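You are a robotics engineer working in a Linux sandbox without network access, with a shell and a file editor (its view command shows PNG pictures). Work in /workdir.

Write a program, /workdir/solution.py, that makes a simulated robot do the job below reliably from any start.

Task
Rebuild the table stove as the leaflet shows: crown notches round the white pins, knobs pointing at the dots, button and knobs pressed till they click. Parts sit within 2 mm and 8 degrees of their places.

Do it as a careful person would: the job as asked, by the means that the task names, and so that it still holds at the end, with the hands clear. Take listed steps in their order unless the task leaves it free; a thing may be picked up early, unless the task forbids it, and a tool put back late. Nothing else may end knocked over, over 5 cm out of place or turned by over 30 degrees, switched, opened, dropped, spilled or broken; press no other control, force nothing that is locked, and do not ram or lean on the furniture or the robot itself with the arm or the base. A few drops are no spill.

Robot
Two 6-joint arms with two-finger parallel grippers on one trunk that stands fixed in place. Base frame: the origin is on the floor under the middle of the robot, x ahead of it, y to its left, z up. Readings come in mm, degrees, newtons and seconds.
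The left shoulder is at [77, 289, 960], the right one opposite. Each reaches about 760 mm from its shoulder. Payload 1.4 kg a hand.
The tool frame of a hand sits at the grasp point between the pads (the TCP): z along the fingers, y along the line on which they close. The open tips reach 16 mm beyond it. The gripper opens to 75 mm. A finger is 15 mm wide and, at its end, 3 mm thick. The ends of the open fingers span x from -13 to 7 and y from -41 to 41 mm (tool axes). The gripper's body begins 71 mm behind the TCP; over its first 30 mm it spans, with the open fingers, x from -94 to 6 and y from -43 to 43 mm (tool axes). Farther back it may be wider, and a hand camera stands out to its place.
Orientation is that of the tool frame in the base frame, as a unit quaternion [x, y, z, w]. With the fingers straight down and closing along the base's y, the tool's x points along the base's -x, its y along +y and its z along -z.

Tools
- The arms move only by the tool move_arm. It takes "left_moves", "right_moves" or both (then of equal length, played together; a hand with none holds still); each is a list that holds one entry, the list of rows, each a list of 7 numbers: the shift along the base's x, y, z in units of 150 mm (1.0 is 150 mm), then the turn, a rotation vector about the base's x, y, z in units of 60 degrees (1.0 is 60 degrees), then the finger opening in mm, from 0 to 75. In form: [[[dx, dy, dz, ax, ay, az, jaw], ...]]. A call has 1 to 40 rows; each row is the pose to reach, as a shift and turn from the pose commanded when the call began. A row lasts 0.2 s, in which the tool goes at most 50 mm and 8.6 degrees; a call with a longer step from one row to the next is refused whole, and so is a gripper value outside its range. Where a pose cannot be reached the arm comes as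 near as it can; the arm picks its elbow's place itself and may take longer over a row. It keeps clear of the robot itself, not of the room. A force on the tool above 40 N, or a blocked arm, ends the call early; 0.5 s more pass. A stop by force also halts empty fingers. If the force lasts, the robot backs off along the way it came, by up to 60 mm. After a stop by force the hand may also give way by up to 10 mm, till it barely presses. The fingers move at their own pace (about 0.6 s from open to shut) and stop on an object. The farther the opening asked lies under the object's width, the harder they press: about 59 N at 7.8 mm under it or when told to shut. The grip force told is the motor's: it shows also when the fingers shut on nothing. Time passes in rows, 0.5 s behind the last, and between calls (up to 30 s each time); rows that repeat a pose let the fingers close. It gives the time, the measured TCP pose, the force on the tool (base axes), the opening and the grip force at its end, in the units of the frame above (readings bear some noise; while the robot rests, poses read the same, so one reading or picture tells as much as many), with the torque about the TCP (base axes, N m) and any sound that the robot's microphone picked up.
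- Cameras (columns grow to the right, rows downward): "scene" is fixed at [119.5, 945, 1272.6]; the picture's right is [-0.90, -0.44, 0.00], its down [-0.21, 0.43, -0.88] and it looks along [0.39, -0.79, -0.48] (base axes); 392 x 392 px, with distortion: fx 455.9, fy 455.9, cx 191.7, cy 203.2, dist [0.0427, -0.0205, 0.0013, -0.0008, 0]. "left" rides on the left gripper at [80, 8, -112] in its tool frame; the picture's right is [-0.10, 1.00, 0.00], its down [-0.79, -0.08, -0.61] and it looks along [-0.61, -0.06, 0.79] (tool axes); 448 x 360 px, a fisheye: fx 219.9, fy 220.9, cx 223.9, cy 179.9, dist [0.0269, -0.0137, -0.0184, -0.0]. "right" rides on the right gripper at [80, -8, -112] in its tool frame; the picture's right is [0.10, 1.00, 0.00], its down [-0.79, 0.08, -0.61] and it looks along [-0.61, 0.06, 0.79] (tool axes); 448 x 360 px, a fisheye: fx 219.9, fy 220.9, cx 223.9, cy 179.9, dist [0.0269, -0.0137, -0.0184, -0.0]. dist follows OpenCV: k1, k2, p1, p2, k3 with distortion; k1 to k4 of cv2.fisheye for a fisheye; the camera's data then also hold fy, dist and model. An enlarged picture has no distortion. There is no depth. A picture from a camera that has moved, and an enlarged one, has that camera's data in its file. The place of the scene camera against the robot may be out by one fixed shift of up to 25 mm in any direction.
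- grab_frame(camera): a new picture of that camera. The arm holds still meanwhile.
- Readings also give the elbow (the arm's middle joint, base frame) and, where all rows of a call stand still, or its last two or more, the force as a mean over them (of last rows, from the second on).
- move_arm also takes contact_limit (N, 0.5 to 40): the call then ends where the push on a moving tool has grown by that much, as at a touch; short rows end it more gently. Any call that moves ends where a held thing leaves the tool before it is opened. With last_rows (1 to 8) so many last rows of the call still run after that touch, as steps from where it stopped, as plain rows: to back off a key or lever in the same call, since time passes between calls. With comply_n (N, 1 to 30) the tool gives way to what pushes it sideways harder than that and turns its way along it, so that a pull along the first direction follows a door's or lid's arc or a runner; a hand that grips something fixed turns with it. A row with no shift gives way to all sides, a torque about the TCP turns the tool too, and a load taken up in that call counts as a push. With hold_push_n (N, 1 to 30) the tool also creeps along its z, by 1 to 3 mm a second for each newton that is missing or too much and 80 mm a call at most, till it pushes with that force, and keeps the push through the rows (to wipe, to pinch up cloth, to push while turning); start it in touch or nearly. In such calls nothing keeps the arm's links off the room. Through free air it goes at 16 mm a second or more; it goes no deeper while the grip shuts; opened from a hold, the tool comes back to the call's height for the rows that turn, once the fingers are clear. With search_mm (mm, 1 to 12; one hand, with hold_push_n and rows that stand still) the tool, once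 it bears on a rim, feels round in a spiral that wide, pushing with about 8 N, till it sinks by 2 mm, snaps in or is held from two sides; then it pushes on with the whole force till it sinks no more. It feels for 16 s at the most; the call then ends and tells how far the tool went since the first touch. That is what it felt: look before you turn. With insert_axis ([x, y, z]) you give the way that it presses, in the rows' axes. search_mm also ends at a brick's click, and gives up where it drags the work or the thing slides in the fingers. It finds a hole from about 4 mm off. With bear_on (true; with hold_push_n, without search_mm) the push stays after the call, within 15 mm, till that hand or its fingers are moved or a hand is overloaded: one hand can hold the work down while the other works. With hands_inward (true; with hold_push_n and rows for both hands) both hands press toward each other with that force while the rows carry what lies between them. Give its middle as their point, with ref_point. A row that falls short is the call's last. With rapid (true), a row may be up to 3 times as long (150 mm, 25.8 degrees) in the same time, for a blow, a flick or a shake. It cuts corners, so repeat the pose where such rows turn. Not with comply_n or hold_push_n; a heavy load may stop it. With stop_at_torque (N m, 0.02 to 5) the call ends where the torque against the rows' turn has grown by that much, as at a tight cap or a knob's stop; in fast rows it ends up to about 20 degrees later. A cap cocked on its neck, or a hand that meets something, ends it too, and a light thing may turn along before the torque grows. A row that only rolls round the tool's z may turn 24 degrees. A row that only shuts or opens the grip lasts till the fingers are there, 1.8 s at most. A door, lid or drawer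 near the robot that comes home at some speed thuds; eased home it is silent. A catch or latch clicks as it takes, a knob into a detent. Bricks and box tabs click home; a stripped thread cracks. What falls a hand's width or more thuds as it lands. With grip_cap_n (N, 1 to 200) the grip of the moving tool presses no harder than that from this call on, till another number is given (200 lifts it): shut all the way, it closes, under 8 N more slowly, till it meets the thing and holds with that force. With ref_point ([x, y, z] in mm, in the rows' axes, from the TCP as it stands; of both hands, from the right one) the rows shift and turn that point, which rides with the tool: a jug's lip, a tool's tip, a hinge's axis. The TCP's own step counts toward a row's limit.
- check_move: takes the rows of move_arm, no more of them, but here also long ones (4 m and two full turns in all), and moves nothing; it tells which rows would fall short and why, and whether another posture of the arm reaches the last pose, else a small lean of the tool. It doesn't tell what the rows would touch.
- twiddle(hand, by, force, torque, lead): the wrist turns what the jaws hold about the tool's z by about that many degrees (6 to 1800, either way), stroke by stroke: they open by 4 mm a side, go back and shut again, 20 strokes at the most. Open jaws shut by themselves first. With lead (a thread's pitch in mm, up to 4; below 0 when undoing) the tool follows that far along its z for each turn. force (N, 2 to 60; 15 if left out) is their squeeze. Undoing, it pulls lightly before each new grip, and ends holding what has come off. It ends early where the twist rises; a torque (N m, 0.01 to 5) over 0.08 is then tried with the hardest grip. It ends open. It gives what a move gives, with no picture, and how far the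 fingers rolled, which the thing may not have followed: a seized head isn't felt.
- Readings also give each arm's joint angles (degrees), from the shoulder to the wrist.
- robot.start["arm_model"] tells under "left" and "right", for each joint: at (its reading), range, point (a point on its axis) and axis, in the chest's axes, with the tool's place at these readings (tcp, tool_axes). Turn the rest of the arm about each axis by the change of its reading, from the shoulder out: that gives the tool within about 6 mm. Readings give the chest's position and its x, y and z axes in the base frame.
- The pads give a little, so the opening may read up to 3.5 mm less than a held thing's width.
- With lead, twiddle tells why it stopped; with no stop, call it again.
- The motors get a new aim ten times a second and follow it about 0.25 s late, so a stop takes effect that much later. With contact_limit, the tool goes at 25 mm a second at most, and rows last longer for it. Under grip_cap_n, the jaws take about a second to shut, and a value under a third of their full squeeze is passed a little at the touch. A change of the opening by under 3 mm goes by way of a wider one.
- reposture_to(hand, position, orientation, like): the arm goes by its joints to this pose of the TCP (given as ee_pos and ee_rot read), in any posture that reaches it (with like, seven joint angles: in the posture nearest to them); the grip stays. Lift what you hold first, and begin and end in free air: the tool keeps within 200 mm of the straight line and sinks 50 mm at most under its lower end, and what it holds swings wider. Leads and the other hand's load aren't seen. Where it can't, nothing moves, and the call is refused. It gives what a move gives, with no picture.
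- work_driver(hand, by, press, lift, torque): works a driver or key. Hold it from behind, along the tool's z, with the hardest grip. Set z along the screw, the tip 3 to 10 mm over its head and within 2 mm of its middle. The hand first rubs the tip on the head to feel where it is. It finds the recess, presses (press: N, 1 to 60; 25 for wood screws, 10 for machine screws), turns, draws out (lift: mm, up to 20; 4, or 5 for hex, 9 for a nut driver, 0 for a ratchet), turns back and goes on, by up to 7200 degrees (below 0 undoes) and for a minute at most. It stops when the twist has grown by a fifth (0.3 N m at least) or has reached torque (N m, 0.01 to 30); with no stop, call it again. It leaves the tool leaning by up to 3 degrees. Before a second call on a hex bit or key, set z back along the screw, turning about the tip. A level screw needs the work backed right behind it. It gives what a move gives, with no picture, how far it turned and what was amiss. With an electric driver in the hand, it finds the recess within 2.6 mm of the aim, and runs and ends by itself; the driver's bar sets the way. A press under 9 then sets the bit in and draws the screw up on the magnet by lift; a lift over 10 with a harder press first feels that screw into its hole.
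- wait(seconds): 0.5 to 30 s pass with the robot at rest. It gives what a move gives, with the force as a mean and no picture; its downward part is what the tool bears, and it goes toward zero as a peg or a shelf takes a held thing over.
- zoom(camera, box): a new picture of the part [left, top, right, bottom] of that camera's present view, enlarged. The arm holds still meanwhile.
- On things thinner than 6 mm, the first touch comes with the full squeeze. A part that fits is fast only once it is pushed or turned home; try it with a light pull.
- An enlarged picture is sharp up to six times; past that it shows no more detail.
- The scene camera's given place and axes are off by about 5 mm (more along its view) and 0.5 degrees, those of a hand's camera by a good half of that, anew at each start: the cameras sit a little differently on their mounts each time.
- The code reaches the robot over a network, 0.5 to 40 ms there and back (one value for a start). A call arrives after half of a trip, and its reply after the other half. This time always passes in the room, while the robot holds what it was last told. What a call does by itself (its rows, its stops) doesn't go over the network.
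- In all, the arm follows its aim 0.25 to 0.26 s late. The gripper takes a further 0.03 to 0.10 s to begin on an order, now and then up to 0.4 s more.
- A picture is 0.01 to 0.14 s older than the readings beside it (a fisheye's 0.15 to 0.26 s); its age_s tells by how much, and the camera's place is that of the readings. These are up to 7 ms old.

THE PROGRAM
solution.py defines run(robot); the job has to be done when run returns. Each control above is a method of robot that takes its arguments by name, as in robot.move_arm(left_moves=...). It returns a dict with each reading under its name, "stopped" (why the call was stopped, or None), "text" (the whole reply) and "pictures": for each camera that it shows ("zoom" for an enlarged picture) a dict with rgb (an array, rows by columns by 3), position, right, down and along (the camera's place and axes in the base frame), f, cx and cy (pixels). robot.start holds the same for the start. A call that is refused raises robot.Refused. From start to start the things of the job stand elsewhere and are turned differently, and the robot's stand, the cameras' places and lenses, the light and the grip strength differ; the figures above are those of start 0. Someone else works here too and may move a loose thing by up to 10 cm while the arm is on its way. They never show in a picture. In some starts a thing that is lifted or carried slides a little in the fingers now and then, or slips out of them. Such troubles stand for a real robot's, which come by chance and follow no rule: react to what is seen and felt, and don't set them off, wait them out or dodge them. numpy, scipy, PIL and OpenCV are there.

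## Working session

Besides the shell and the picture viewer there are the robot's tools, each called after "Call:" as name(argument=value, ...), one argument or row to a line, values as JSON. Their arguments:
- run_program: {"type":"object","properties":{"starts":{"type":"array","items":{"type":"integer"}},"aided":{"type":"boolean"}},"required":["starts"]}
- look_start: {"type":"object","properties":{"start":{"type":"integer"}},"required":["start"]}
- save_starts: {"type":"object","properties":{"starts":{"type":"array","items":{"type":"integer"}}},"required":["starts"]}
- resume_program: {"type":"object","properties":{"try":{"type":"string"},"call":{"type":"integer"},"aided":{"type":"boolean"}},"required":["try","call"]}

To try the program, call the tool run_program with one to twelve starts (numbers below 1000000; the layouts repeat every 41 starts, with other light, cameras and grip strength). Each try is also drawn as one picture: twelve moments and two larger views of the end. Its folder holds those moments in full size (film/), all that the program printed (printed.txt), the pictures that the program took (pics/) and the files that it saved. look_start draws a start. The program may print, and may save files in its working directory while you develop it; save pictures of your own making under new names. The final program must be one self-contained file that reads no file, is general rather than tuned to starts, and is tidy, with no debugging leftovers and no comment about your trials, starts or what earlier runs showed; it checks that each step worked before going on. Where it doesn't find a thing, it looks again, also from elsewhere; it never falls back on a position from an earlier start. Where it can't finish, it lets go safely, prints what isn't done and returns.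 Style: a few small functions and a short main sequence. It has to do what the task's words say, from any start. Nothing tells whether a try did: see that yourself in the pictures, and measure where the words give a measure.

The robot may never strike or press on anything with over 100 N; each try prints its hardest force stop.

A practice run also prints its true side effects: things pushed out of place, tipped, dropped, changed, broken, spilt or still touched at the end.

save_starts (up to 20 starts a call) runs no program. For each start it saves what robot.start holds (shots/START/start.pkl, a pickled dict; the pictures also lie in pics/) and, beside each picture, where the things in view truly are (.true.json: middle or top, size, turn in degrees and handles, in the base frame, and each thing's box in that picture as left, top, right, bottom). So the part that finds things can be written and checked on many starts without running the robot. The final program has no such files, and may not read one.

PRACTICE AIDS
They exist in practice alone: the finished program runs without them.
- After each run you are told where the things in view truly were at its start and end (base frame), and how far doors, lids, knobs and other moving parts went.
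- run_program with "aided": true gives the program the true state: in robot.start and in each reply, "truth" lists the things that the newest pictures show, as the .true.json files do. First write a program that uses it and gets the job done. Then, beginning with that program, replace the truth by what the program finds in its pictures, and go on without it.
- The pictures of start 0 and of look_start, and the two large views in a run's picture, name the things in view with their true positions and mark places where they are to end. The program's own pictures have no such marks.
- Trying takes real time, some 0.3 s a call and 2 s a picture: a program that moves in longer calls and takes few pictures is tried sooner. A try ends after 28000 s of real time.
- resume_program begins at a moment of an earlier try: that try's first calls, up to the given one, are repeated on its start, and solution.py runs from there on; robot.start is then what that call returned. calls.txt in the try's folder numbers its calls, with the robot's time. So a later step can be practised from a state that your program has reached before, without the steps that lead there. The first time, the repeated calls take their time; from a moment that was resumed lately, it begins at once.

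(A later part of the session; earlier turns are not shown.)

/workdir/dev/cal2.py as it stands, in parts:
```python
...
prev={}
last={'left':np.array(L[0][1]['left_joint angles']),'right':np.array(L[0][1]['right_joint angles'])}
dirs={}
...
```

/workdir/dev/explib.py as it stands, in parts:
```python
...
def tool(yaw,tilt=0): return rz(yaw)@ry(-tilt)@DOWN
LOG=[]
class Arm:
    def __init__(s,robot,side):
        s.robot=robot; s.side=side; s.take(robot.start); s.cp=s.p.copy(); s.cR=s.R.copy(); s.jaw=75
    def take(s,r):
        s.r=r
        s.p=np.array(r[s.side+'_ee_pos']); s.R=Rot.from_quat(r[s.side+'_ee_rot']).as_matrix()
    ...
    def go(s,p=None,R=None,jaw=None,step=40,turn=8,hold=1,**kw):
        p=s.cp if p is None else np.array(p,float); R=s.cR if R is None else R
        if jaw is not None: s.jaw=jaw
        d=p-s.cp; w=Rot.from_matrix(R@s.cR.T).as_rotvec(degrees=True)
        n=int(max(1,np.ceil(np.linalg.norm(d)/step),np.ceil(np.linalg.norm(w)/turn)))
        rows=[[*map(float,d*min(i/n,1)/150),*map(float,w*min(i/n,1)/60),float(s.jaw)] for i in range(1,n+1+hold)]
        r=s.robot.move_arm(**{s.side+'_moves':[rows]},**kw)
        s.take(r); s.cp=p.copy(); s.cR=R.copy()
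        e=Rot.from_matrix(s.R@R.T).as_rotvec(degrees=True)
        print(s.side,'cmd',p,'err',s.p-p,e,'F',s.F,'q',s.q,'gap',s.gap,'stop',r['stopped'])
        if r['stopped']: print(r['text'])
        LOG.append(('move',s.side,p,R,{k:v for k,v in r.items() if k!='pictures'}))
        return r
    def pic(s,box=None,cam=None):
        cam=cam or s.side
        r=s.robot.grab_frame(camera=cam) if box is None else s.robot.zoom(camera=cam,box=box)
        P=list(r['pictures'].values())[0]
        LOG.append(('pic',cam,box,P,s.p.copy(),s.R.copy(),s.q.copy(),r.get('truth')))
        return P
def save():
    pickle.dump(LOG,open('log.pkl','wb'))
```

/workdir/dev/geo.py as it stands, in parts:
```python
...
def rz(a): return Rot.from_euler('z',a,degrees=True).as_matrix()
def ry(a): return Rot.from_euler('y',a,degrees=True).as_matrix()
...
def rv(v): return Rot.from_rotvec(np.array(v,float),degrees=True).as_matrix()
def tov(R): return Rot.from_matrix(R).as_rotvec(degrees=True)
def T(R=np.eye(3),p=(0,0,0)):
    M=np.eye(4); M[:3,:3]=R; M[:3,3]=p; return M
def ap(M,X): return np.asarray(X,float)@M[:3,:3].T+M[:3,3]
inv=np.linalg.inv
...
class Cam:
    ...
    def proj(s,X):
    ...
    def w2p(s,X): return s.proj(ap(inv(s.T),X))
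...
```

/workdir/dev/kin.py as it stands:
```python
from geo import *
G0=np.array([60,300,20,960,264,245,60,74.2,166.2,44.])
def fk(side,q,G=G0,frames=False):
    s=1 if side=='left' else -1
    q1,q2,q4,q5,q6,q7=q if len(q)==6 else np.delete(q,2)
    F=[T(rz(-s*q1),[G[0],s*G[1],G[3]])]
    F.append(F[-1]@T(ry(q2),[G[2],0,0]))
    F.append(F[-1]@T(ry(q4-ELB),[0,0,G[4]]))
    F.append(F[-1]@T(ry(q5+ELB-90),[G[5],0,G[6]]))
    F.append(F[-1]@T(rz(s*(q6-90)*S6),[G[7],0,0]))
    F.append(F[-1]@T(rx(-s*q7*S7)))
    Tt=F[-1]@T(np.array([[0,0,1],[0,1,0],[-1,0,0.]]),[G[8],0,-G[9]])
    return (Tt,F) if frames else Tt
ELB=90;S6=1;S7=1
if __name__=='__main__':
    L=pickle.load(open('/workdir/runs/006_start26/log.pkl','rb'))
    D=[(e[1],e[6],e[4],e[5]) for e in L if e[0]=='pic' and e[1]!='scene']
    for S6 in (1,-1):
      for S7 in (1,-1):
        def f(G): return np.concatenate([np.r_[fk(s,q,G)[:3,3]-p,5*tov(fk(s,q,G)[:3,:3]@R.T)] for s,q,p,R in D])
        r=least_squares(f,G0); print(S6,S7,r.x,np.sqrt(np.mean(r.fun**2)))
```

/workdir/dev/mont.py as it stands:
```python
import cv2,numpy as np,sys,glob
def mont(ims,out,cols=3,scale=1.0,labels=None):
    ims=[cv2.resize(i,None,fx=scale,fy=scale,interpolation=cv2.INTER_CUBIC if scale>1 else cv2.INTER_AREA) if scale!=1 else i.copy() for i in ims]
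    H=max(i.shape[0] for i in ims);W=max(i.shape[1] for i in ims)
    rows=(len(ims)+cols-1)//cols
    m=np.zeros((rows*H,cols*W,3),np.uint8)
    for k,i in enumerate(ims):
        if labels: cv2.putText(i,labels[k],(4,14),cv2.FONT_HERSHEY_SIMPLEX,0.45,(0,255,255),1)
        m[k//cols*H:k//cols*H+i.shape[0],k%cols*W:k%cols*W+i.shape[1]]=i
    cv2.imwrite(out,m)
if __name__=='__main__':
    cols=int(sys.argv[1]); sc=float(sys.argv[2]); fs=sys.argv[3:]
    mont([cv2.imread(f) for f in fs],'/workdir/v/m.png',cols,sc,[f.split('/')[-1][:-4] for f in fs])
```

View /workdir/v/m.png

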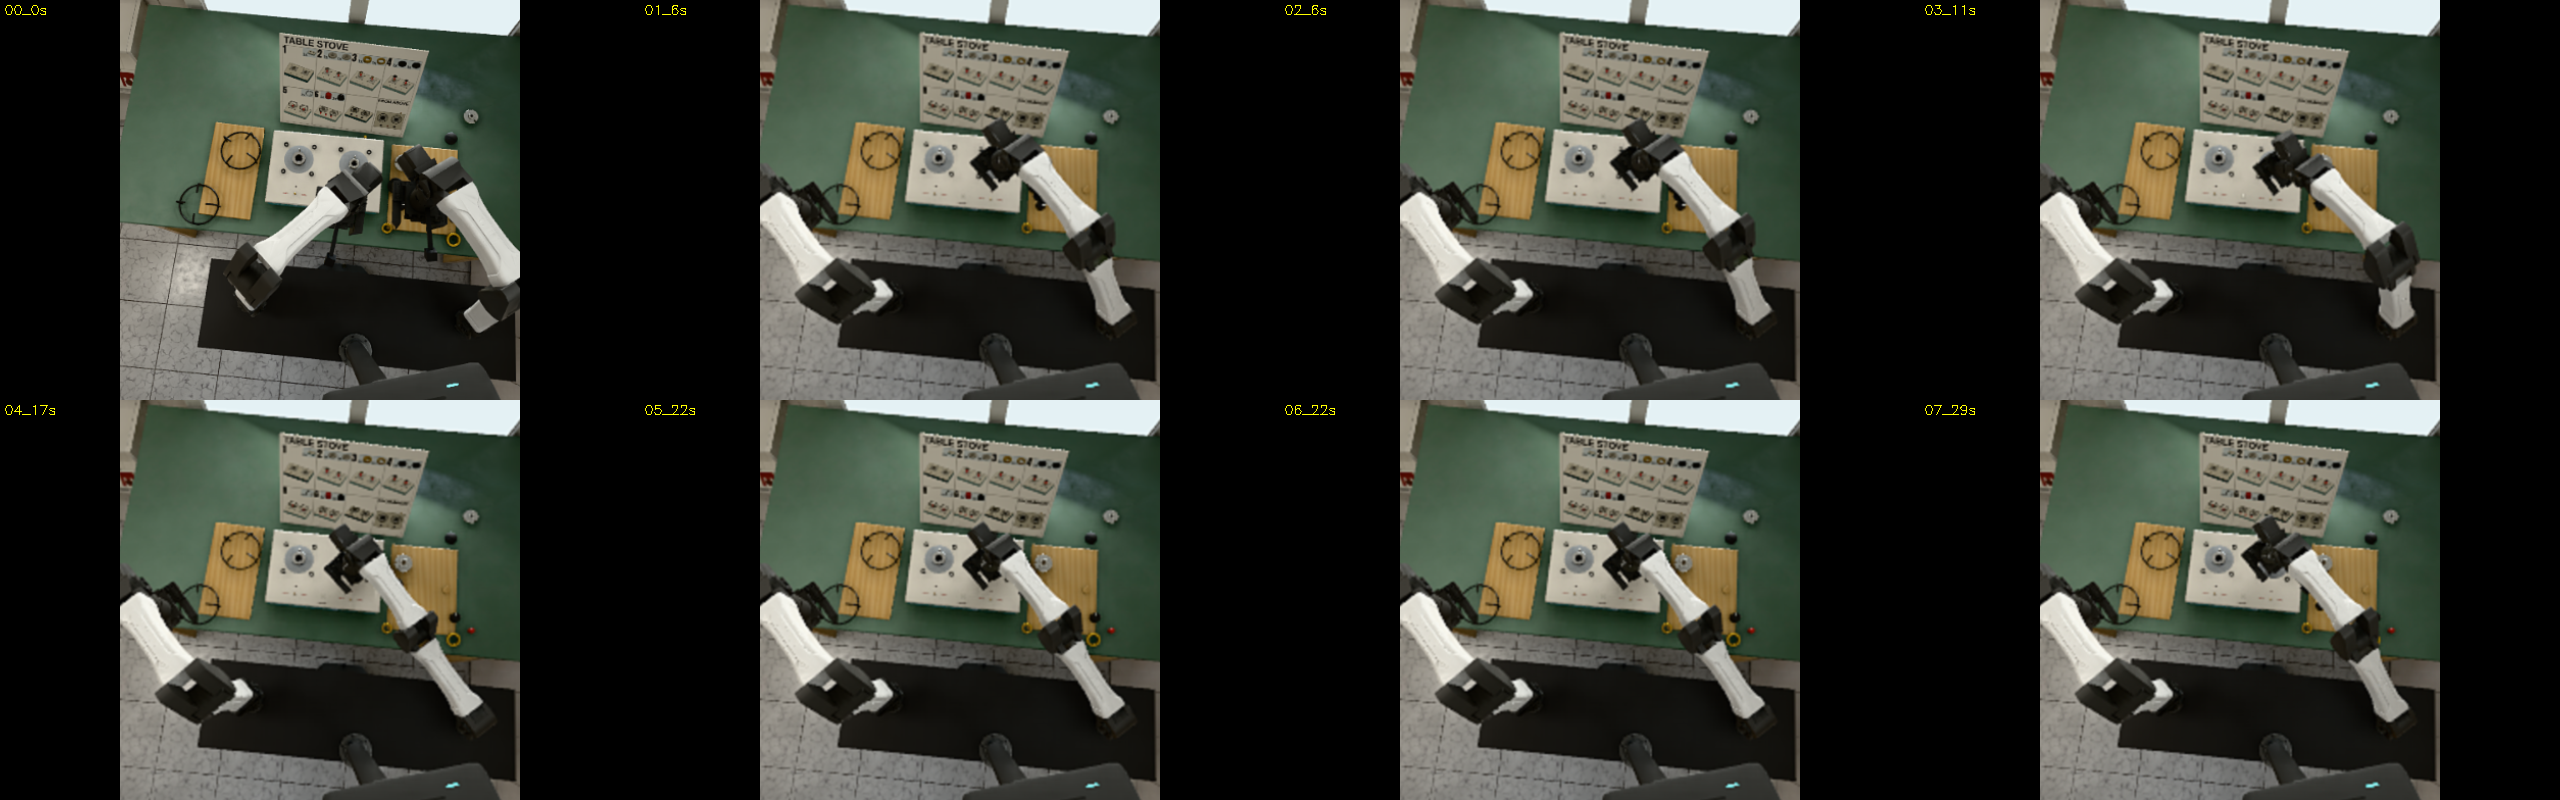

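```bash
cd /workdir/dev; cat >> kin.py <<'EOF'
EOF
python3 - <<'EOF'
s=open('kin.py').read()
s=s.replace("ELB=90;S6=1;S7=1","""ELB=90;S6=1;S7=1
def ik(side,Tt):
    s=1 if side=='left' else -1
    R=Tt[:3,:3]; W=Tt[:3,3]-166.2*R[:,2]-44*R[:,0]-[60,s*300,960]
    ph=np.degrees(np.arctan2(W[1],W[0])); Rl=rz(-ph)@R; z=Rl[:,2]
    pitch=np.degrees(np.arctan2(-z[2],z[0])); yaw=np.degrees(np.arcsin(z[1]))
    Rr=(ry(pitch)@rz(yaw)).T@Rl; roll=np.degrees(np.arctan2(Rr[2,1],Rr[1,1]))
    a=np.hypot(W[0],W[1])-20-74.2*np.cos(np.radians(pitch)); b=W[2]+74.2*np.sin(np.radians(pitch))
    l1,l2=264,np.hypot(245,60); d=np.hypot(a,b); c=(d*d-l1*l1-l2*l2)/(2*l1*l2)
    e=np.arccos(np.clip(c,-1,1)); q2=np.degrees(np.arctan2(a,b)-np.arctan2(l2*np.sin(e),l1+l2*np.cos(e)))
    q4=np.degrees(e+np.arctan2(60,245))
    return np.array([-s*ph,q2,q4,pitch+90-q2-q4,90+s*yaw,-s*roll]),l1+l2-d
""")
open('kin.py','w').write(s)
from kin import *
L=pickle.load(open('/workdir/runs/007_start26/log.pkl','rb'))
n=0
for e in L:
    if e[0]=='move' and e[1]=='right':
        n+=1
        if 6<n<13: print(e[4]['clock'],ik('right',T(e[3],e[2])),e[4]['right_joint angles'],e[4]['right_ee_pos'],e[4]['right_contact_force'],e[4]['stopped'])
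for s in range(31):
    d=pickle.load(open(f'/workdir/shots/{s}/start.pkl','rb'))
    print(s,*[(d[h+'_ee_pos'][2],np.round(tov(Rot.from_quat(d[h+'_ee_rot']).as_matrix()@np.diag([-1,1,-1])),1).tolist()) for h in ('left','right')],end=' |\n' if s%2 else ' | ')
EOF
```

```text
13.5 (array([44.58, 42.69, 58.24, 54.07, 89.82, -0.38]), np.float64(38.38510967844667)) [44.5, 42.4, 0.0, 58.8, 53.3, 89.2, -0.4] [424.9, 61.8, 930.3] [-2.4, -2.2, -0.3] None
14.7 (array([44.61, 65.86, 13.76, 86.38, 89.9 , -0.38]), np.float64(-6.70801951430235)) [44.5, 62.7, 0.0, 19.4, 70.6, 89.6, -0.6] [458.6, 93.5, 940.6] [-1.6, -2.3, -1.7] None
16.6 (array([44.61, 65.86, 13.76, 86.38, 89.9 , -0.38]), np.float64(-6.70801951430235)) [44.6, 61.7, 0.0, 27.5, 60.5, 91.4, -0.9] [476.5, 103.8, 919.4] [-11.9, -10.0, -3.9] stopped (right hand): the force on the tool passed its limit at 40 N (the readings are from after the stop); the commanded pose is now the measured one
17.2 (array([44.61, 65.86, 13.76, 86.38, 89.9 , -0.38]), np.float64(-6.70801951430235)) [44.7, 62.5, 0.0, 31.3, 61.0, 92.3, -0.3] [466.0, 92.8, 889.6] [-15.2, -14.5, -9.5] stopped (right hand): the force on the tool passed its limit at 40 N (the readings are from after the stop); the commanded pose is now the measured one
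17.9 (array([44.58, 42.69, 58.24, 54.07, 89.82, -0.38]), np.float64(38.38510967844667)) [44.8, 63.8, 0.0, 31.2, 63.1, 92.1, -0.1] [458.4, 86.3, 876.4] [2.6, 3.2, -0.5] stopped in row 1 (right hand): the force on the tool passed its limit at 40 N (the readings are from after the stop); the commanded pose is now the measured one
19.5 (array([44.58, 42.69, 58.24, 54.07, 89.82, -0.38]), np.float64(38.38510967844667)) [44.8, 63.4, 0.0, 31.6, 62.5, 92.1, -0.2] [459.7, 87.6, 877.7] [3.3, 3.9, 1.1] None
0 (988.4, [-0.3, 0.0, -0.2]) (987.9, [0.2, 0.0, 0.1]) | 1 (987.7, [0.0, -0.2, -0.1]) (988.2, [0.2, 0.0, 0.2]) |
2 (1026.3, [0.1, -0.2, -0.1]) (987.4, [-0.3, 0.1, -0.1]) | 3 (987.9, [-0.1, -0.2, -0.1]) (988.2, [0.1, 0.3, 0.1]) |
4 (988.1, [0.1, -0.2, -0.1]) (987.3, [-0.5, 0.0, -0.1]) | 5 (1013.7, [0.2, -0.2, 0.0]) (988.7, [-0.1, 0.3, 0.1]) |
6 (988.0, [-0.1, -0.2, -0.1]) (987.6, [-0.5, 0.1, -0.1]) | 7 (988.0, [-0.3, 0.1, -0.2]) (1027.9, [-0.6, 0.0, -0.2]) |
8 (988.2, [0.2, 0.2, -0.1]) (988.1, [0.2, -0.1, 0.2]) | 9 (988.0, [-0.1, -0.3, -0.1]) (988.2, [0.2, 0.2, 0.1]) |
10 (988.2, [-0.1, -0.3, -0.1]) (985.9, [-0.3, 0.1, 0.0]) | 11 (988.0, [-0.2, 0.1, -0.1]) (988.1, [0.3, 0.0, 0.2]) |
12 (988.2, [-0.1, -0.2, -0.1]) (987.9, [0.2, -0.1, 0.1]) | 13 (988.2, [0.0, 0.5, -0.1]) (988.3, [0.0, -0.1, 0.1]) |
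14 (1016.0, [0.2, -0.1, -0.2]) (988.2, [0.0, -0.1, 0.1]) | 15 (988.0, [-0.1, -0.2, -0.1]) (1013.2, [0.3, -0.1, 0.2]) |
16 (988.1, [0.3, 0.3, -0.2]) (1027.9, [-0.6, 0.0, -0.2]) | 17 (988.1, [0.0, -0.2, -0.1]) (988.0, [-0.6, 0.1, -0.1]) |
18 (989.2, [-0.2, 0.2, -0.1]) (989.0, [0.3, -0.1, 0.2]) | 19 (988.9, [-0.3, 0.0, -0.2]) (989.1, [0.3, -0.1, 0.1]) |
20 (987.9, [0.1, -0.3, -0.1]) (988.1, [0.3, 0.0, 0.2]) | 21 (987.6, [-0.3, -0.5, -0.2]) (988.0, [0.3, 0.0, 0.1]) |
22 (987.9, [-0.2, -0.1, 0.0]) (987.8, [0.0, -0.1, 0.2]) | 23 (989.1, [-0.5, -0.1, 0.0]) (989.1, [0.3, 0.0, 0.2]) |
24 (987.8, [-0.3, 0.0, -0.1]) (1021.7, [-0.5, -0.1, -0.2]) | 25 (1018.6, [0.1, -0.1, -0.1]) (1010.4, [-0.6, 0.0, -0.1]) |
26 (988.0, [-0.3, 0.0, -0.1]) (1024.1, [4.5, -5.2, 0.0]) | 27 (1015.4, [-0.3, 0.0, -0.1]) (988.1, [-0.1, -0.2, 0.2]) |
28 (989.0, [-0.1, 0.0, 0.0]) (988.4, [-0.5, 0.1, -0.1]) | 29 (1015.6, [-0.2, 0.1, -0.1]) (987.9, [-0.1, -0.1, 0.2]) |
30 (989.2, [-0.1, 0.3, -0.1]) (986.1, [-0.5, 0.0, -0.2]) | 
```

```bash
cd /workdir/dev; python3 - <<'EOF'
from kin import *
import json
for s in range(31):
    d=pickle.load(open(f'/workdir/shots/{s}/start.pkl','rb')); o=f'{s:2d} '
    for h in ('left','right','scene'):
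        C=Cam(d['pictures'][h]); th=[t for t in json.load(open(f'/workdir/shots/{s}/pics/000_{h}.true.json'))['things'] if 'box' in t and t['size'][0]<140]
        X=np.array([t['centre'] for t in th]); uv=np.array([[(t['box'][0]+t['box'][2])/2,(t['box'][1]+t['box'][3])/2] for t in th])
        if len(X)<5: o+=' -- |'; continue
        f=lambda x:np.r_[(C.proj(ap(inv(T(rv(x[:3])@C.T[:3,:3],C.T[:3,3]+x[3:])),X))-uv).ravel(),x[3:]/15]
        r=least_squares(f,np.zeros(6),loss='soft_l1')
        o+=f" {np.round(r.x[:3],1)} {np.round(r.x[3:])} {np.abs(r.fun[:-3]).mean():.1f} |"
    print(o)
EOF
```

```text
 0  [1.8 1.  2.5] [  4. -12.   7.] 0.8 | [0.6 0.1 1.6] [ 2. -4. 12.] 0.6 | [ 0.4  0.7 -0.5] [-9. -4.  9.] 0.3 |
 1  [ 0.3  3.4 -3.5] [14.  7.  9.] 0.9 | [ 3.7  1.1 -0.4] [ 8. -7.  7.] 0.6 | [0.3 0.  0.4] [ 14. -14.   1.] 0.5 |
 2  [-0.2  2.5 -3. ] [ 5.  2. 13.] 0.5 | [1.5 1.4 0. ] [ 5. -3.  5.] 0.5 | [-0.1 -0.1 -0. ] [ -5. -14.  12.] 0.4 |
 3  [ 2.2  1.1 -0.4] [12. -1. 13.] 0.3 | [ 3.  -2.2 -1.8] [ 1. -3. -7.] 0.8 | [0.6 0.1 0.2] [4. 5. 2.] 0.5 |
 4  [ 0.7 -0.8 -0.6] [ 5. -4.  9.] 0.4 | [ 2.7  2.2 -0.2] [ 7. -5. -1.] 0.3 | [ 0.9 -0.3  0.1] [ 9.  2. 10.] 0.5 |
 5  [1.2 1.9 0.2] [ 8. -5.  3.] 0.6 | [4.7 0.7 1.4] [ 2. -0.  0.] 0.9 | [ 0.4 -0.3 -0.1] [-14.   6.   2.] 0.8 |
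 6  [ 2.1 -1.6 -3.2] [7. 2. 7.] 0.9 | [3.7 0.4 2.4] [ 7. -8. -6.] 0.4 | [ 0.9 -0.5  0. ] [-2.  7.  3.] 0.3 |
 7  [0.6 4.  1.6] [ 7.  2. 11.] 0.9 | [-1.1  0.3  1.9] [  5. -14.   1.] 0.9 | [ 0.6  0.2 -0.3] [11. -1.  8.] 0.4 |
 8  [-2.1 -1.5 -2.2] [1. 0. 7.] 0.7 | [-0.9  0.7  0.1] [ 8. -4.  5.] 1.1 | [ 0.3 -0.6  0. ] [11. -9. -8.] 0.5 |
 9  [ 1.2  2.6 -3.4] [19.  6.  4.] 0.7 | [ 0.7 -1.7  1.7] [ 3. -7.  2.] 0.5 | [0.7 0.  0.3] [  2. -22.   8.] 0.3 |
10  [0.9 3.  0.7] [14.  1. 12.] 0.5 | [2.  3.9 0.6] [10. -1. -2.] 0.7 | [ 0.4 -0.1 -0.1] [ 23. -18.  -2.] 0.3 |
11  [-0.5  0.1  1.1] [ 7. -2. 10.] 0.6 | [-0.6  1.1 -0.8] [ 4. -5. -1.] 0.6 | [0.2 0.7 0.2] [-9. -2.  5.] 0.5 |
12  [ 1.5  2.9 -0.8] [11.  2. 10.] 0.5 | [ 0.7 -0.2 -1.4] [ 1. -4. -7.] 0.9 | [0.4 0.  0. ] [-26.  -6.  -0.] 0.4 |
13  [-2.5 -1.6 -1.9] [-7.  1. 11.] 0.7 | [ 1.9 -1.  -0.1] [ 2. -5. -3.] 1.1 | [0.9 0.1 0. ] [  7. -18.   4.] 0.3 |
14  [-0.7  0.3 -1.7] [ 3.  4. 12.] 0.5 | [ 0.1 -1.4  1.2] [-3. -3.  1.] 0.5 | [-0.3 -0.4 -0.2] [  0. -21.   6.] 0.4 |
15  [ 1.3  2.5 -0.9] [ 8.  4. 12.] 0.5 | [ 0.6  2.8 -1.1] [  6. -13.   3.] 1.0 | [ 0.4  0.6 -0.1] [  2.  -6. -11.] 0.5 |
16  [-1.9 -3.7 -0. ] [-4. -5.  8.] 0.6 | [-2.3  0.2 -4. ] [0. 3. 5.] 0.4 | [ 0.6 -0.4  0.3] [ -8. -23.   1.] 0.3 |
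17  [0.5 2.1 1.8] [ 7. -5.  7.] 0.7 | [ 1.8  0.6 -5.1] [10.  5. -3.] 0.4 | [0.1 0.1 0.6] [5. 8. 4.] 0.3 |
18  [-1.6  0.4  4.5] [  1. -10.  18.] 0.5 | [-0.4  1.7  1.3] [ 7. -3.  9.] 0.5 | [ 0.5  0.4 -0.2] [  4. -22.  -2.] 0.4 |
19  [-0.5  3.2  2.2] [ 6. -1. 10.] 0.9 | [ 0.6  2.7 -0.4] [ 9. -7.  5.] 0.7 | [0.7 0.3 0.3] [  9. -17.   7.] 0.2 |
20  [ 0.6 -1.5 -4.5] [-2. -2.  9.] 0.6 | [-1.6 -0.4 -1.9] [ 2.  0. -2.] 1.1 | [ 0.6 -0.5  0.3] [  2. -23.   4.] 0.4 |
21  [ 3.5  3.7 -1.1] [18.  6. 15.] 0.5 | [ 0.5  2.  -2.6] [ 6. -2.  9.] 0.9 | [ 0.3 -0.3  0.1] [6. 7. 4.] 0.8 |
22  [ 2.3  0.8 -1. ] [ 6. -4.  2.] 0.4 | [ 2.5  0.7 -0.9] [ 2. -7.  2.] 0.9 | [ 0.8 -0.3  0.4] [-5.  4.  7.] 0.5 |
23  [1.7 3.5 0.2] [ 8. -3. 15.] 0.4 | [-1.4  1.8 -0.8] [11. -6. 13.] 0.5 | [ 0.6  0.  -0.1] [ 10. -12.   4.] 0.4 |
24  [0.9 3.9 0.5] [19.  7. 14.] 0.5 | [ 1.  -1.4  2. ] [ 2. -6. -1.] 0.3 | [ 0.4 -1.1 -0.1] [  3. -16.   3.] 0.2 |
25  [-0.4 -0.1  1. ] [ 2. -4. -0.] 0.8 | [0.9 1.3 1.4] [ 7. -2. -4.] 0.8 | [ 0.5 -0.8 -0.3] [ 13. -17.  -7.] 0.4 |
26  [ 2.5  1.9 -2.5] [ 9.  8. 15.] 0.6 | [-4.8 10.9  0.5] [ 37. -19.  16.] 0.8 | [0.3 0.7 0.4] [-1. -5. -1.] 0.7 |
27  [2.3 2.6 0.4] [19.  4.  9.] 0.5 | [1.6 2.8 1.4] [ 13. -18.   7.] 0.6 | [ 0.7  0.7 -0.6] [19. -4.  3.] 0.5 |
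28  [1.8 0.1 0.3] [ 8. -3.  9.] 0.6 | [2.7 0.1 1.2] [  5.  -5. -10.] 0.4 | [ 0.2  0.5 -0.4] [  6. -23.  -5.] 0.4 |
29  [ 3.6  1.1 -4. ] [11. -4.  8.] 0.7 | [ 2.1 -0.7 -0.2] [  4. -10.  -0.] 1.1 | [ 0.1 -0.3  0.3] [ 5. -3. 11.] 0.4 |
30  [-1.4 -1.7  2.1] [-0. -4.  6.] 0.6 | [-0.6 -1.2  4.6] [  1. -12.   1.] 0.5 | [ 0.4 -0.1  0.6] [19. -3. -3.] 0.5 |
```

```bash
cd /workdir; python3 - <<'EOF'
g=open('dev/geo.py').read(); k=open('dev/kin.py').read()
k=k[:k.index("if __name__")].replace("from geo import *\n","")
e=open('dev/explib.py').read()
e=e.replace("def save():","""def feasible(side,Tt):
    q,m=ik(side,Tt)
    return m>8 and -60<q[1]<100 and q[2]<160 and -80<q[3]<84 and abs(q[4]-90)<75 and abs(q[5])<110
def lookat(A,X,el,dist,half,P0,off=14,dyaw=0,zmin=0,pic=True):
    b=np.array([60,300 if A.side=='left' else -300]); X=np.array(X,float)
    ph=np.degrees(np.arctan2(*(X[:2]-b)[::-1]))+dyaw
    R=tool(ph,52.4-el+off); c=X-rz(ph)@[dist*np.cos(np.radians(el)),0,-dist*np.sin(np.radians(el))]
    p=c-R@[80,8 if A.side=='left' else -8,-112]
    if not feasible(A.side,T(R,p)) or p[2]<zmin or c[0]<175: print('skip',X,el,p,c,ik(A.side,T(R,p))); return
    if np.linalg.norm(p-A.cp)>30:
        z=max(p[2],A.cp[2],900); A.go([*A.cp[:2],z],hold=0); A.go([*p[:2],z],R,hold=0)
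    A.go(p,R)
    if pic: return shot(A,X,half,P0)
def shot(A,X,half,P0):
    C=Cam(P0); C.T=T(A.R,A.p)@A.mount; u,v=C.w2p(np.array(X,float))
    u=float(np.clip(u,half,448-half)); v=float(np.clip(v,half,360-half))
    return A.pic([u-half,v-half,u+half,v+half])
def save():""").replace("s.jaw=75\n","s.jaw=75\n        s.mount=inv(T(s.R,s.p))@Cam(robot.start['pictures'][side]).T\n")
e=e.replace("        print(s.side,'cmd'","        if r['stopped'] or np.linalg.norm(s.p-p)>4: print(s.side,'cmd'")
open('dev/explib2.py','w').write(g+k+e)
EOF
cat > dev/e4.py <<'EOF'
def run(robot):
    L=Arm(robot,'left'); R=Arm(robot,'right')
    LOG.append(('start',{k:v for k,v in robot.start.items()}))
    th=robot.start['truth']; TT={t['name']:t for t in th}
    c=np.array(TT['table stove']['centre'])+[18,0,12]
    PL=robot.start['pictures']['left']; PR=robot.start['pictures']['right']
    for y in (88,-88):
        for el in (22,50):
            lookat(L,c+[0,y,15],el,170,38,PL,zmin=845,dyaw=-40 if y>0 else 0); L.pic()
    lookat(L,c+[-115,-88,5],35,170,38,PL,zmin=835); L.pic()
    for t in th:
        if t['name']=='stove pan support' and t['centre'][0]>450:
            for el in (25,55): lookat(L,t['centre'],el,230,75,PL,zmin=830)
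    L.go([300,400,980],tool(20,10))
    for t in th:
        if t['size'][0]<60:
            print(t['name'])
            for el in (25,50): lookat(R,t['centre'],el,190,42,PR,zmin=810,dyaw=0 if t['centre'][0]>400 else (-60 if t['centre'][1]<-200 else 40))
    save()
EOF
cat dev/explib2.py dev/e4.py > solution.py
```

```text
(no output)
```

Call:
run_program(
  starts=[1,27],
  aided=true,
)

```text
start 1: the program ran to its end; ended at 49 s after 52 calls; force stops 0; side effects: none; picture: runs/008_start1/film.png
truly, at the start (base frame, mm): table stove middle [436.0, 181.0, 784.0], turned -89.0 degrees; large burner crown middle [496.0, -59.0, 761.0], turned 26.0 degrees; large flame ring middle [439.0, -185.0, 753.0], turned -71.0 degrees; large stove cap middle [333.0, -170.0, 754.0], turned 45.0 degrees; stove pan support middle [542.0, 552.0, 771.0], turned -137.0 degrees; small burner crown middle [539.0, -289.0, 753.0], turned -58.0 degrees; small flame ring middle [460.0, -283.0, 745.0], turned 173.0 degrees; small stove cap middle [364.0, -314.0, 746.0], turned -167.0 degrees; stove pan support middle [333.0, 571.0, 771.0], turned 108.0 degrees; stove knob middle [341.0, -70.0, 758.0], turned -73.0 degrees; stove knob middle [268.0, -159.0, 758.0], turned 90.0 degrees; spark button middle [387.0, -274.0, 749.0], turned -8.0 degrees; burner board middle [410.0, -145.0, 747.0], turned -90.0 degrees; stove leaflet middle [687.0, 167.0, 873.0], turned -90.0 degrees; support board middle [424.0, 478.0, 744.0], turned -90.0 degrees
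truly, at the end (base frame, mm): table stove middle [436.0, 181.0, 784.0], turned -89.0 degrees; large burner crown middle [496.0, -59.0, 761.0], turned 26.0 degrees; large flame ring middle [439.0, -185.0, 753.0], turned -71.0 degrees; large stove cap middle [333.0, -170.0, 754.0], turned 45.0 degrees; stove pan support middle [542.0, 552.0, 771.0], turned -137.0 degrees; small burner crown middle [539.0, -289.0, 753.0], turned -58.0 degrees; small flame ring middle [460.0, -283.0, 745.0], turned 173.0 degrees; small stove cap middle [364.0, -314.0, 746.0], turned -167.0 degrees; stove pan support middle [333.0, 571.0, 771.0], turned 108.0 degrees; stove knob middle [341.0, -70.0, 758.0], turned -73.0 degrees; stove knob middle [268.0, -159.0, 758.0], turned 90.0 degrees; spark button middle [387.0, -274.0, 749.0], turned -8.0 degrees; burner board middle [410.0, -145.0, 747.0], turned -90.0 degrees; support board middle [424.0, 478.0, 744.0], turned -90.0 degrees
left cmd [479.8  510.45 900.  ] err [ 0.3  -4.75 -0.4 ] [ 0.08  0.07 -0.35] F [-0.5 -0.3  0.3] q [-25.8  20.    0.  107.   11.7  91.    1. ] gap 74.9 stop None
skip [542. 552. 771.] 55 [517.91 530.38 865.43] [425.09 490.88 959.4 ] (array([-26.72,  64.71,  30.61,  73.28,  90.17,   0.86]), np.float64(5.565082965501574))
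left cmd [300. 400. 980.] err [ 0.  -4.  -2.6] [0.27 0.26 0.26] F [ 0.4  0.7 -0.9] q [-21.6  -2.4   0.  106.6  66.   90.1  -1.4] gap 74.9 stop None
large burner crown
large flame ring
skip [ 439. -185.  753.] 25 [ 400.2  -188.41  802.19] [ 274.22 -235.    833.3 ] (array([ 18.51,  14.1 , 143.8 , -19.29,  91.08,   1.22]), np.float64(297.95653368073465))
large stove cap
skip [ 333. -170.  754.] 25 [ 309.89 -201.36  803.19] [ 261.49 -326.65  834.3 ] (array([  7.5 ,   3.04, 152.98,  -1.08,  55.9 , -50.17]), np.float64(336.0256268886267))
small burner crown
skip [ 539. -289.  753.] 25 [ 500.7  -281.88  802.19] [ 366.85 -292.95  833.3 ] (array([  2.57,  27.37, 122.85, -11.61,  90.83,   0.94]), np.float64(216.63582858557186))
small flame ring
skip [ 460. -283.  745.] 25 [ 421.57 -276.63  794.19] [ 287.96 -290.31  825.3 ] (array([  4.04,  16.65, 143.19, -21.23,  91.06,   1.2 ]), np.float64(295.49951533997745))
skip [ 460. -283.  745.] 50 [ 445.91 -275.59  805.69] [ 337.98 -288.19  890.55] (array([  3.63,  29.84, 107.7 ,  26.06,  90.34,   1.15]), np.float64(163.86246999619016))
small stove cap
skip [ 364. -314.  746.] 25 [ 353.58 -276.47  795.19] [ 284.85 -161.07  826.3 ] (array([ 19.58,  17.33, 135.08,  20.77, 130.94,  79.67]), np.float64(263.09194813475824))
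skip [ 364. -314.  746.] 50 [ 364.78 -298.1   806.69] [ 307.87 -205.54  891.55] (array([  1.15,  17.22, 125.92,  29.45, 104.67,  62.83]), np.float64(228.00932532866074))
stove knob
skip [341. -70. 758.] 25 [ 326.06 -105.97  807.19] [ 309.03 -239.2   838.3 ] (array([ 25.2 ,  12.88, 139.92,  -0.14,  57.61, -46.02]), np.float64(282.2934459561352))
stove knob
skip [ 268. -159.  758.] 25 [ 249.88 -193.48  807.19] [ 220.92 -324.64  838.3 ] (array([ 10.91,  -8.75, 161.74,   5.36,  53.81, -56.07]), np.float64(373.38741029591733))
spark button
skip [ 387. -274.  749.] 25 [ 371.97 -238.06  798.19] [ 289.35 -132.17  829.3 ] (array([ 25.03,  20.21, 129.85,  21.64, 130.71,  77.4 ]), np.float64(242.8507635191338))
skip [ 387. -274.  749.] 50 [ 385.79 -258.13  809.69] [ 317.74 -173.41  894.55] (array([  8.06,  21.05, 119.56,  31.92, 104.64,  62.55]), np.float64(204.6851805903953))

start 27: the program ran to its end; ended at 55 s after 54 calls; force stops 0; side effects: none; picture: runs/008_start27/film.png
truly, at the start (base frame, mm): table stove middle [429.0, 181.0, 784.0], turned -88.0 degrees; large burner crown middle [567.0, -80.0, 753.0], turned -99.0 degrees; large flame ring middle [452.0, -85.0, 753.0], turned 64.0 degrees; large stove cap middle [379.0, -147.0, 754.0], turned -106.0 degrees; stove pan support middle [595.0, 546.0, 771.0], turned 84.0 degrees; small burner crown middle [494.0, -327.0, 753.0], turned -102.0 degrees; small flame ring middle [284.0, -263.0, 751.0], turned -37.0 degrees; small stove cap middle [255.0, -156.0, 747.0], turned -63.0 degrees; stove pan support middle [290.0, 512.0, 771.0], turned 99.0 degrees; stove knob middle [390.0, -13.0, 754.0], turned -87.0 degrees; stove knob middle [336.0, -209.0, 758.0], turned 90.0 degrees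; spark button middle [338.0, -326.0, 748.0], turned -41.0 degrees; burner board middle [410.0, -145.0, 747.0], turned -90.0 degrees
truly, at the end (base frame, mm): table stove middle [429.0, 181.0, 784.0], turned -88.0 degrees; large burner crown middle [567.0, -80.0, 753.0], turned -99.0 degrees; large flame ring middle [452.0, -85.0, 753.0], turned 64.0 degrees; large stove cap middle [379.0, -147.0, 754.0], turned -106.0 degrees; stove pan support middle [595.0, 546.0, 771.0], turned 84.0 degrees; small burner crown middle [494.0, -327.0, 753.0], turned -102.0 degrees; small flame ring middle [284.0, -263.0, 751.0], turned -37.0 degrees; small stove cap middle [255.0, -156.0, 747.0], turned -63.0 degrees; stove pan support middle [290.0, 512.0, 771.0], turned 99.0 degrees; stove knob middle [390.0, -13.0, 754.0], turned -87.0 degrees; stove knob middle [336.0, -209.0, 758.0], turned 90.0 degrees; spark button middle [338.0, -326.0, 748.0], turned -41.0 degrees; burner board middle [410.0, -145.0, 747.0], turned -90.0 degrees; support board middle [426.0, 500.0, 744.0], turned -85.0 degrees
2.46 -21.04  -1.8 ] [ 1.43  5.27 -7.62] F [-0.4  0.4 -1.3] q [ -7.1  16.6   0.  103.4  49.   90.    4.2] gap 75.1 stop None
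right cmd [ 281.45 -247.29  900.  ] err [-81.25 -21.21  -1.4 ] [ 4.77  2.19 -7.41] F [ 1.1 -0.3  0.6] q [  8.4 -29.6   0.  143.7  60.4  99.9  66.1] gap 75.1 stop None
right cmd [ 281.45 -247.29  811.69] err [-81.75 -20.71  64.21] [ 4.83  2.27 -7.57] F [0.3 0.5 1.2] q [  8.4 -28.1   0.  148.4  54.3  99.9  66.2] gap 75.1 stop None
small stove cap
skip [ 255. -156.  747.] 25 [ 238.29 -191.19  796.19] [ 214.64 -323.4   827.3 ] (array([ 12.  ,  -7.12, 164.34,   1.96,  53.37, -57.49]), np.float64(384.64880058560334))
skip [ 255. -156.  747.] 50 [ 244.   -167.5   807.69] [ 226.37 -274.73  892.55] (array([ 34.97,   0.58, 146.16,  20.82,  79.22, -40.3 ]), np.float64(307.643878791731))
stove knob
skip [390. -13. 754.] 25 [376.14 -49.41 803.19] [ 363.1  -183.08  834.3 ] (array([ 29.86,  25.64, 122.41,   3.01,  59.  , -42.96]), np.float64(215.02107039453205))
right cmd [ 281.45 -247.29  900.  ] err [-82.65 -19.01  63.6 ] [ 4.83  2.27 -7.57] F [-1.5  0.9 -1.7] q [  9.  -30.5   0.  129.4  75.8  99.9  66.9] gap 75.1 stop None
right cmd [379.95 -25.34 900.  ] err [-82.55 -19.96  64.9 ] [-4.92  1.53 -8.11] F [-1.9 -1.5 -0.1] q [ 47.6  16.1   0.   88.7  65.2  84.9 -24.8] gap 75.1 stop None
right cmd [379.95 -25.34 814.69] err [-81.05 -20.26  64.21] [-4.99  1.62 -8.1 ] F [0.4 0.4 0.2] q [ 47.4  19.7   0.  103.8  46.6  84.9 -25. ] gap 75.1 stop None
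stove knob
skip [ 336. -209.  758.] 25 [ 312.89 -177.65  807.19] [207.53 -94.33 838.3 ] (array([ 41.6 ,  13.06, 137.01,  24.1 , 131.06,  81.16]), np.float64(270.67722556993533))
right cmd [379.95 -25.34 900.  ] err [-83.15 -21.26  63.4 ] [-5.14  1.77 -7.92] F [-0.5  0.4 -0.9] q [ 47.6  16.1   0.   89.   65.1  84.9 -25.1] gap 75.1 stop None
right cmd [ 331.06 -193.87  900.  ] err [-83.46 -19.43  64.7 ] [ 4.36  3.25 -7.3 ] F [ 0.7  0.8 -0.3] q [ 21.6 -15.3   0.  120.1  70.9 100.1  70.4] gap 75.1 stop None
right cmd [ 331.06 -193.87  818.69] err [-83.36 -21.63  64.11] [ 4.37  3.09 -7.8 ] F [1.6 0.3 0.4] q [ 21.1 -11.9   0.  136.6  50.9 100.2  70.3] gap 75.1 stop None
spark button
skip [ 338. -326.  748.] 25 [ 329.37 -288.02  797.19] [ 266.16 -169.5   828.3 ] (array([ 19.04,  13.36, 139.96,  21.75, 131.16,  82.53]), np.float64(282.4273981624623))
skip [ 338. -326.  748.] 50 [ 339.53 -310.16  808.69] [ 287.05 -215.01  893.55] (array([ -1.21,  12.32, 131.93,  28.44, 104.72,  63.19]), np.float64(250.8079013680471))
```

```bash
cd /workdir; ls runs; ls -la --time-style=full-iso runs/*start1/ runs/*start27 | grep -E 'log|film.png'; python3 dev/mont.py 4 0.9 $(ls $(ls -d runs/*start1 | tail -1)/pics/*zoom.png)
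```

```text
002_start1
003_start11
004_start8
006_start26
007_start26
008_start1
008_start27
-rw-r--r-- 1 agent agent  1062651 1970-01-01 00:00:00.000000000 +0000 film.png
-rw-r--r-- 1 agent agent 11875565 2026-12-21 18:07:50.460565055 +0000 log.pkl
-rw-r--r-- 1 agent agent  1095350 1970-01-01 00:00:00.000000000 +0000 film.png
-rw-r--r-- 1 agent agent 11882526 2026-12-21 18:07:55.432565227 +0000 log.pkl
```

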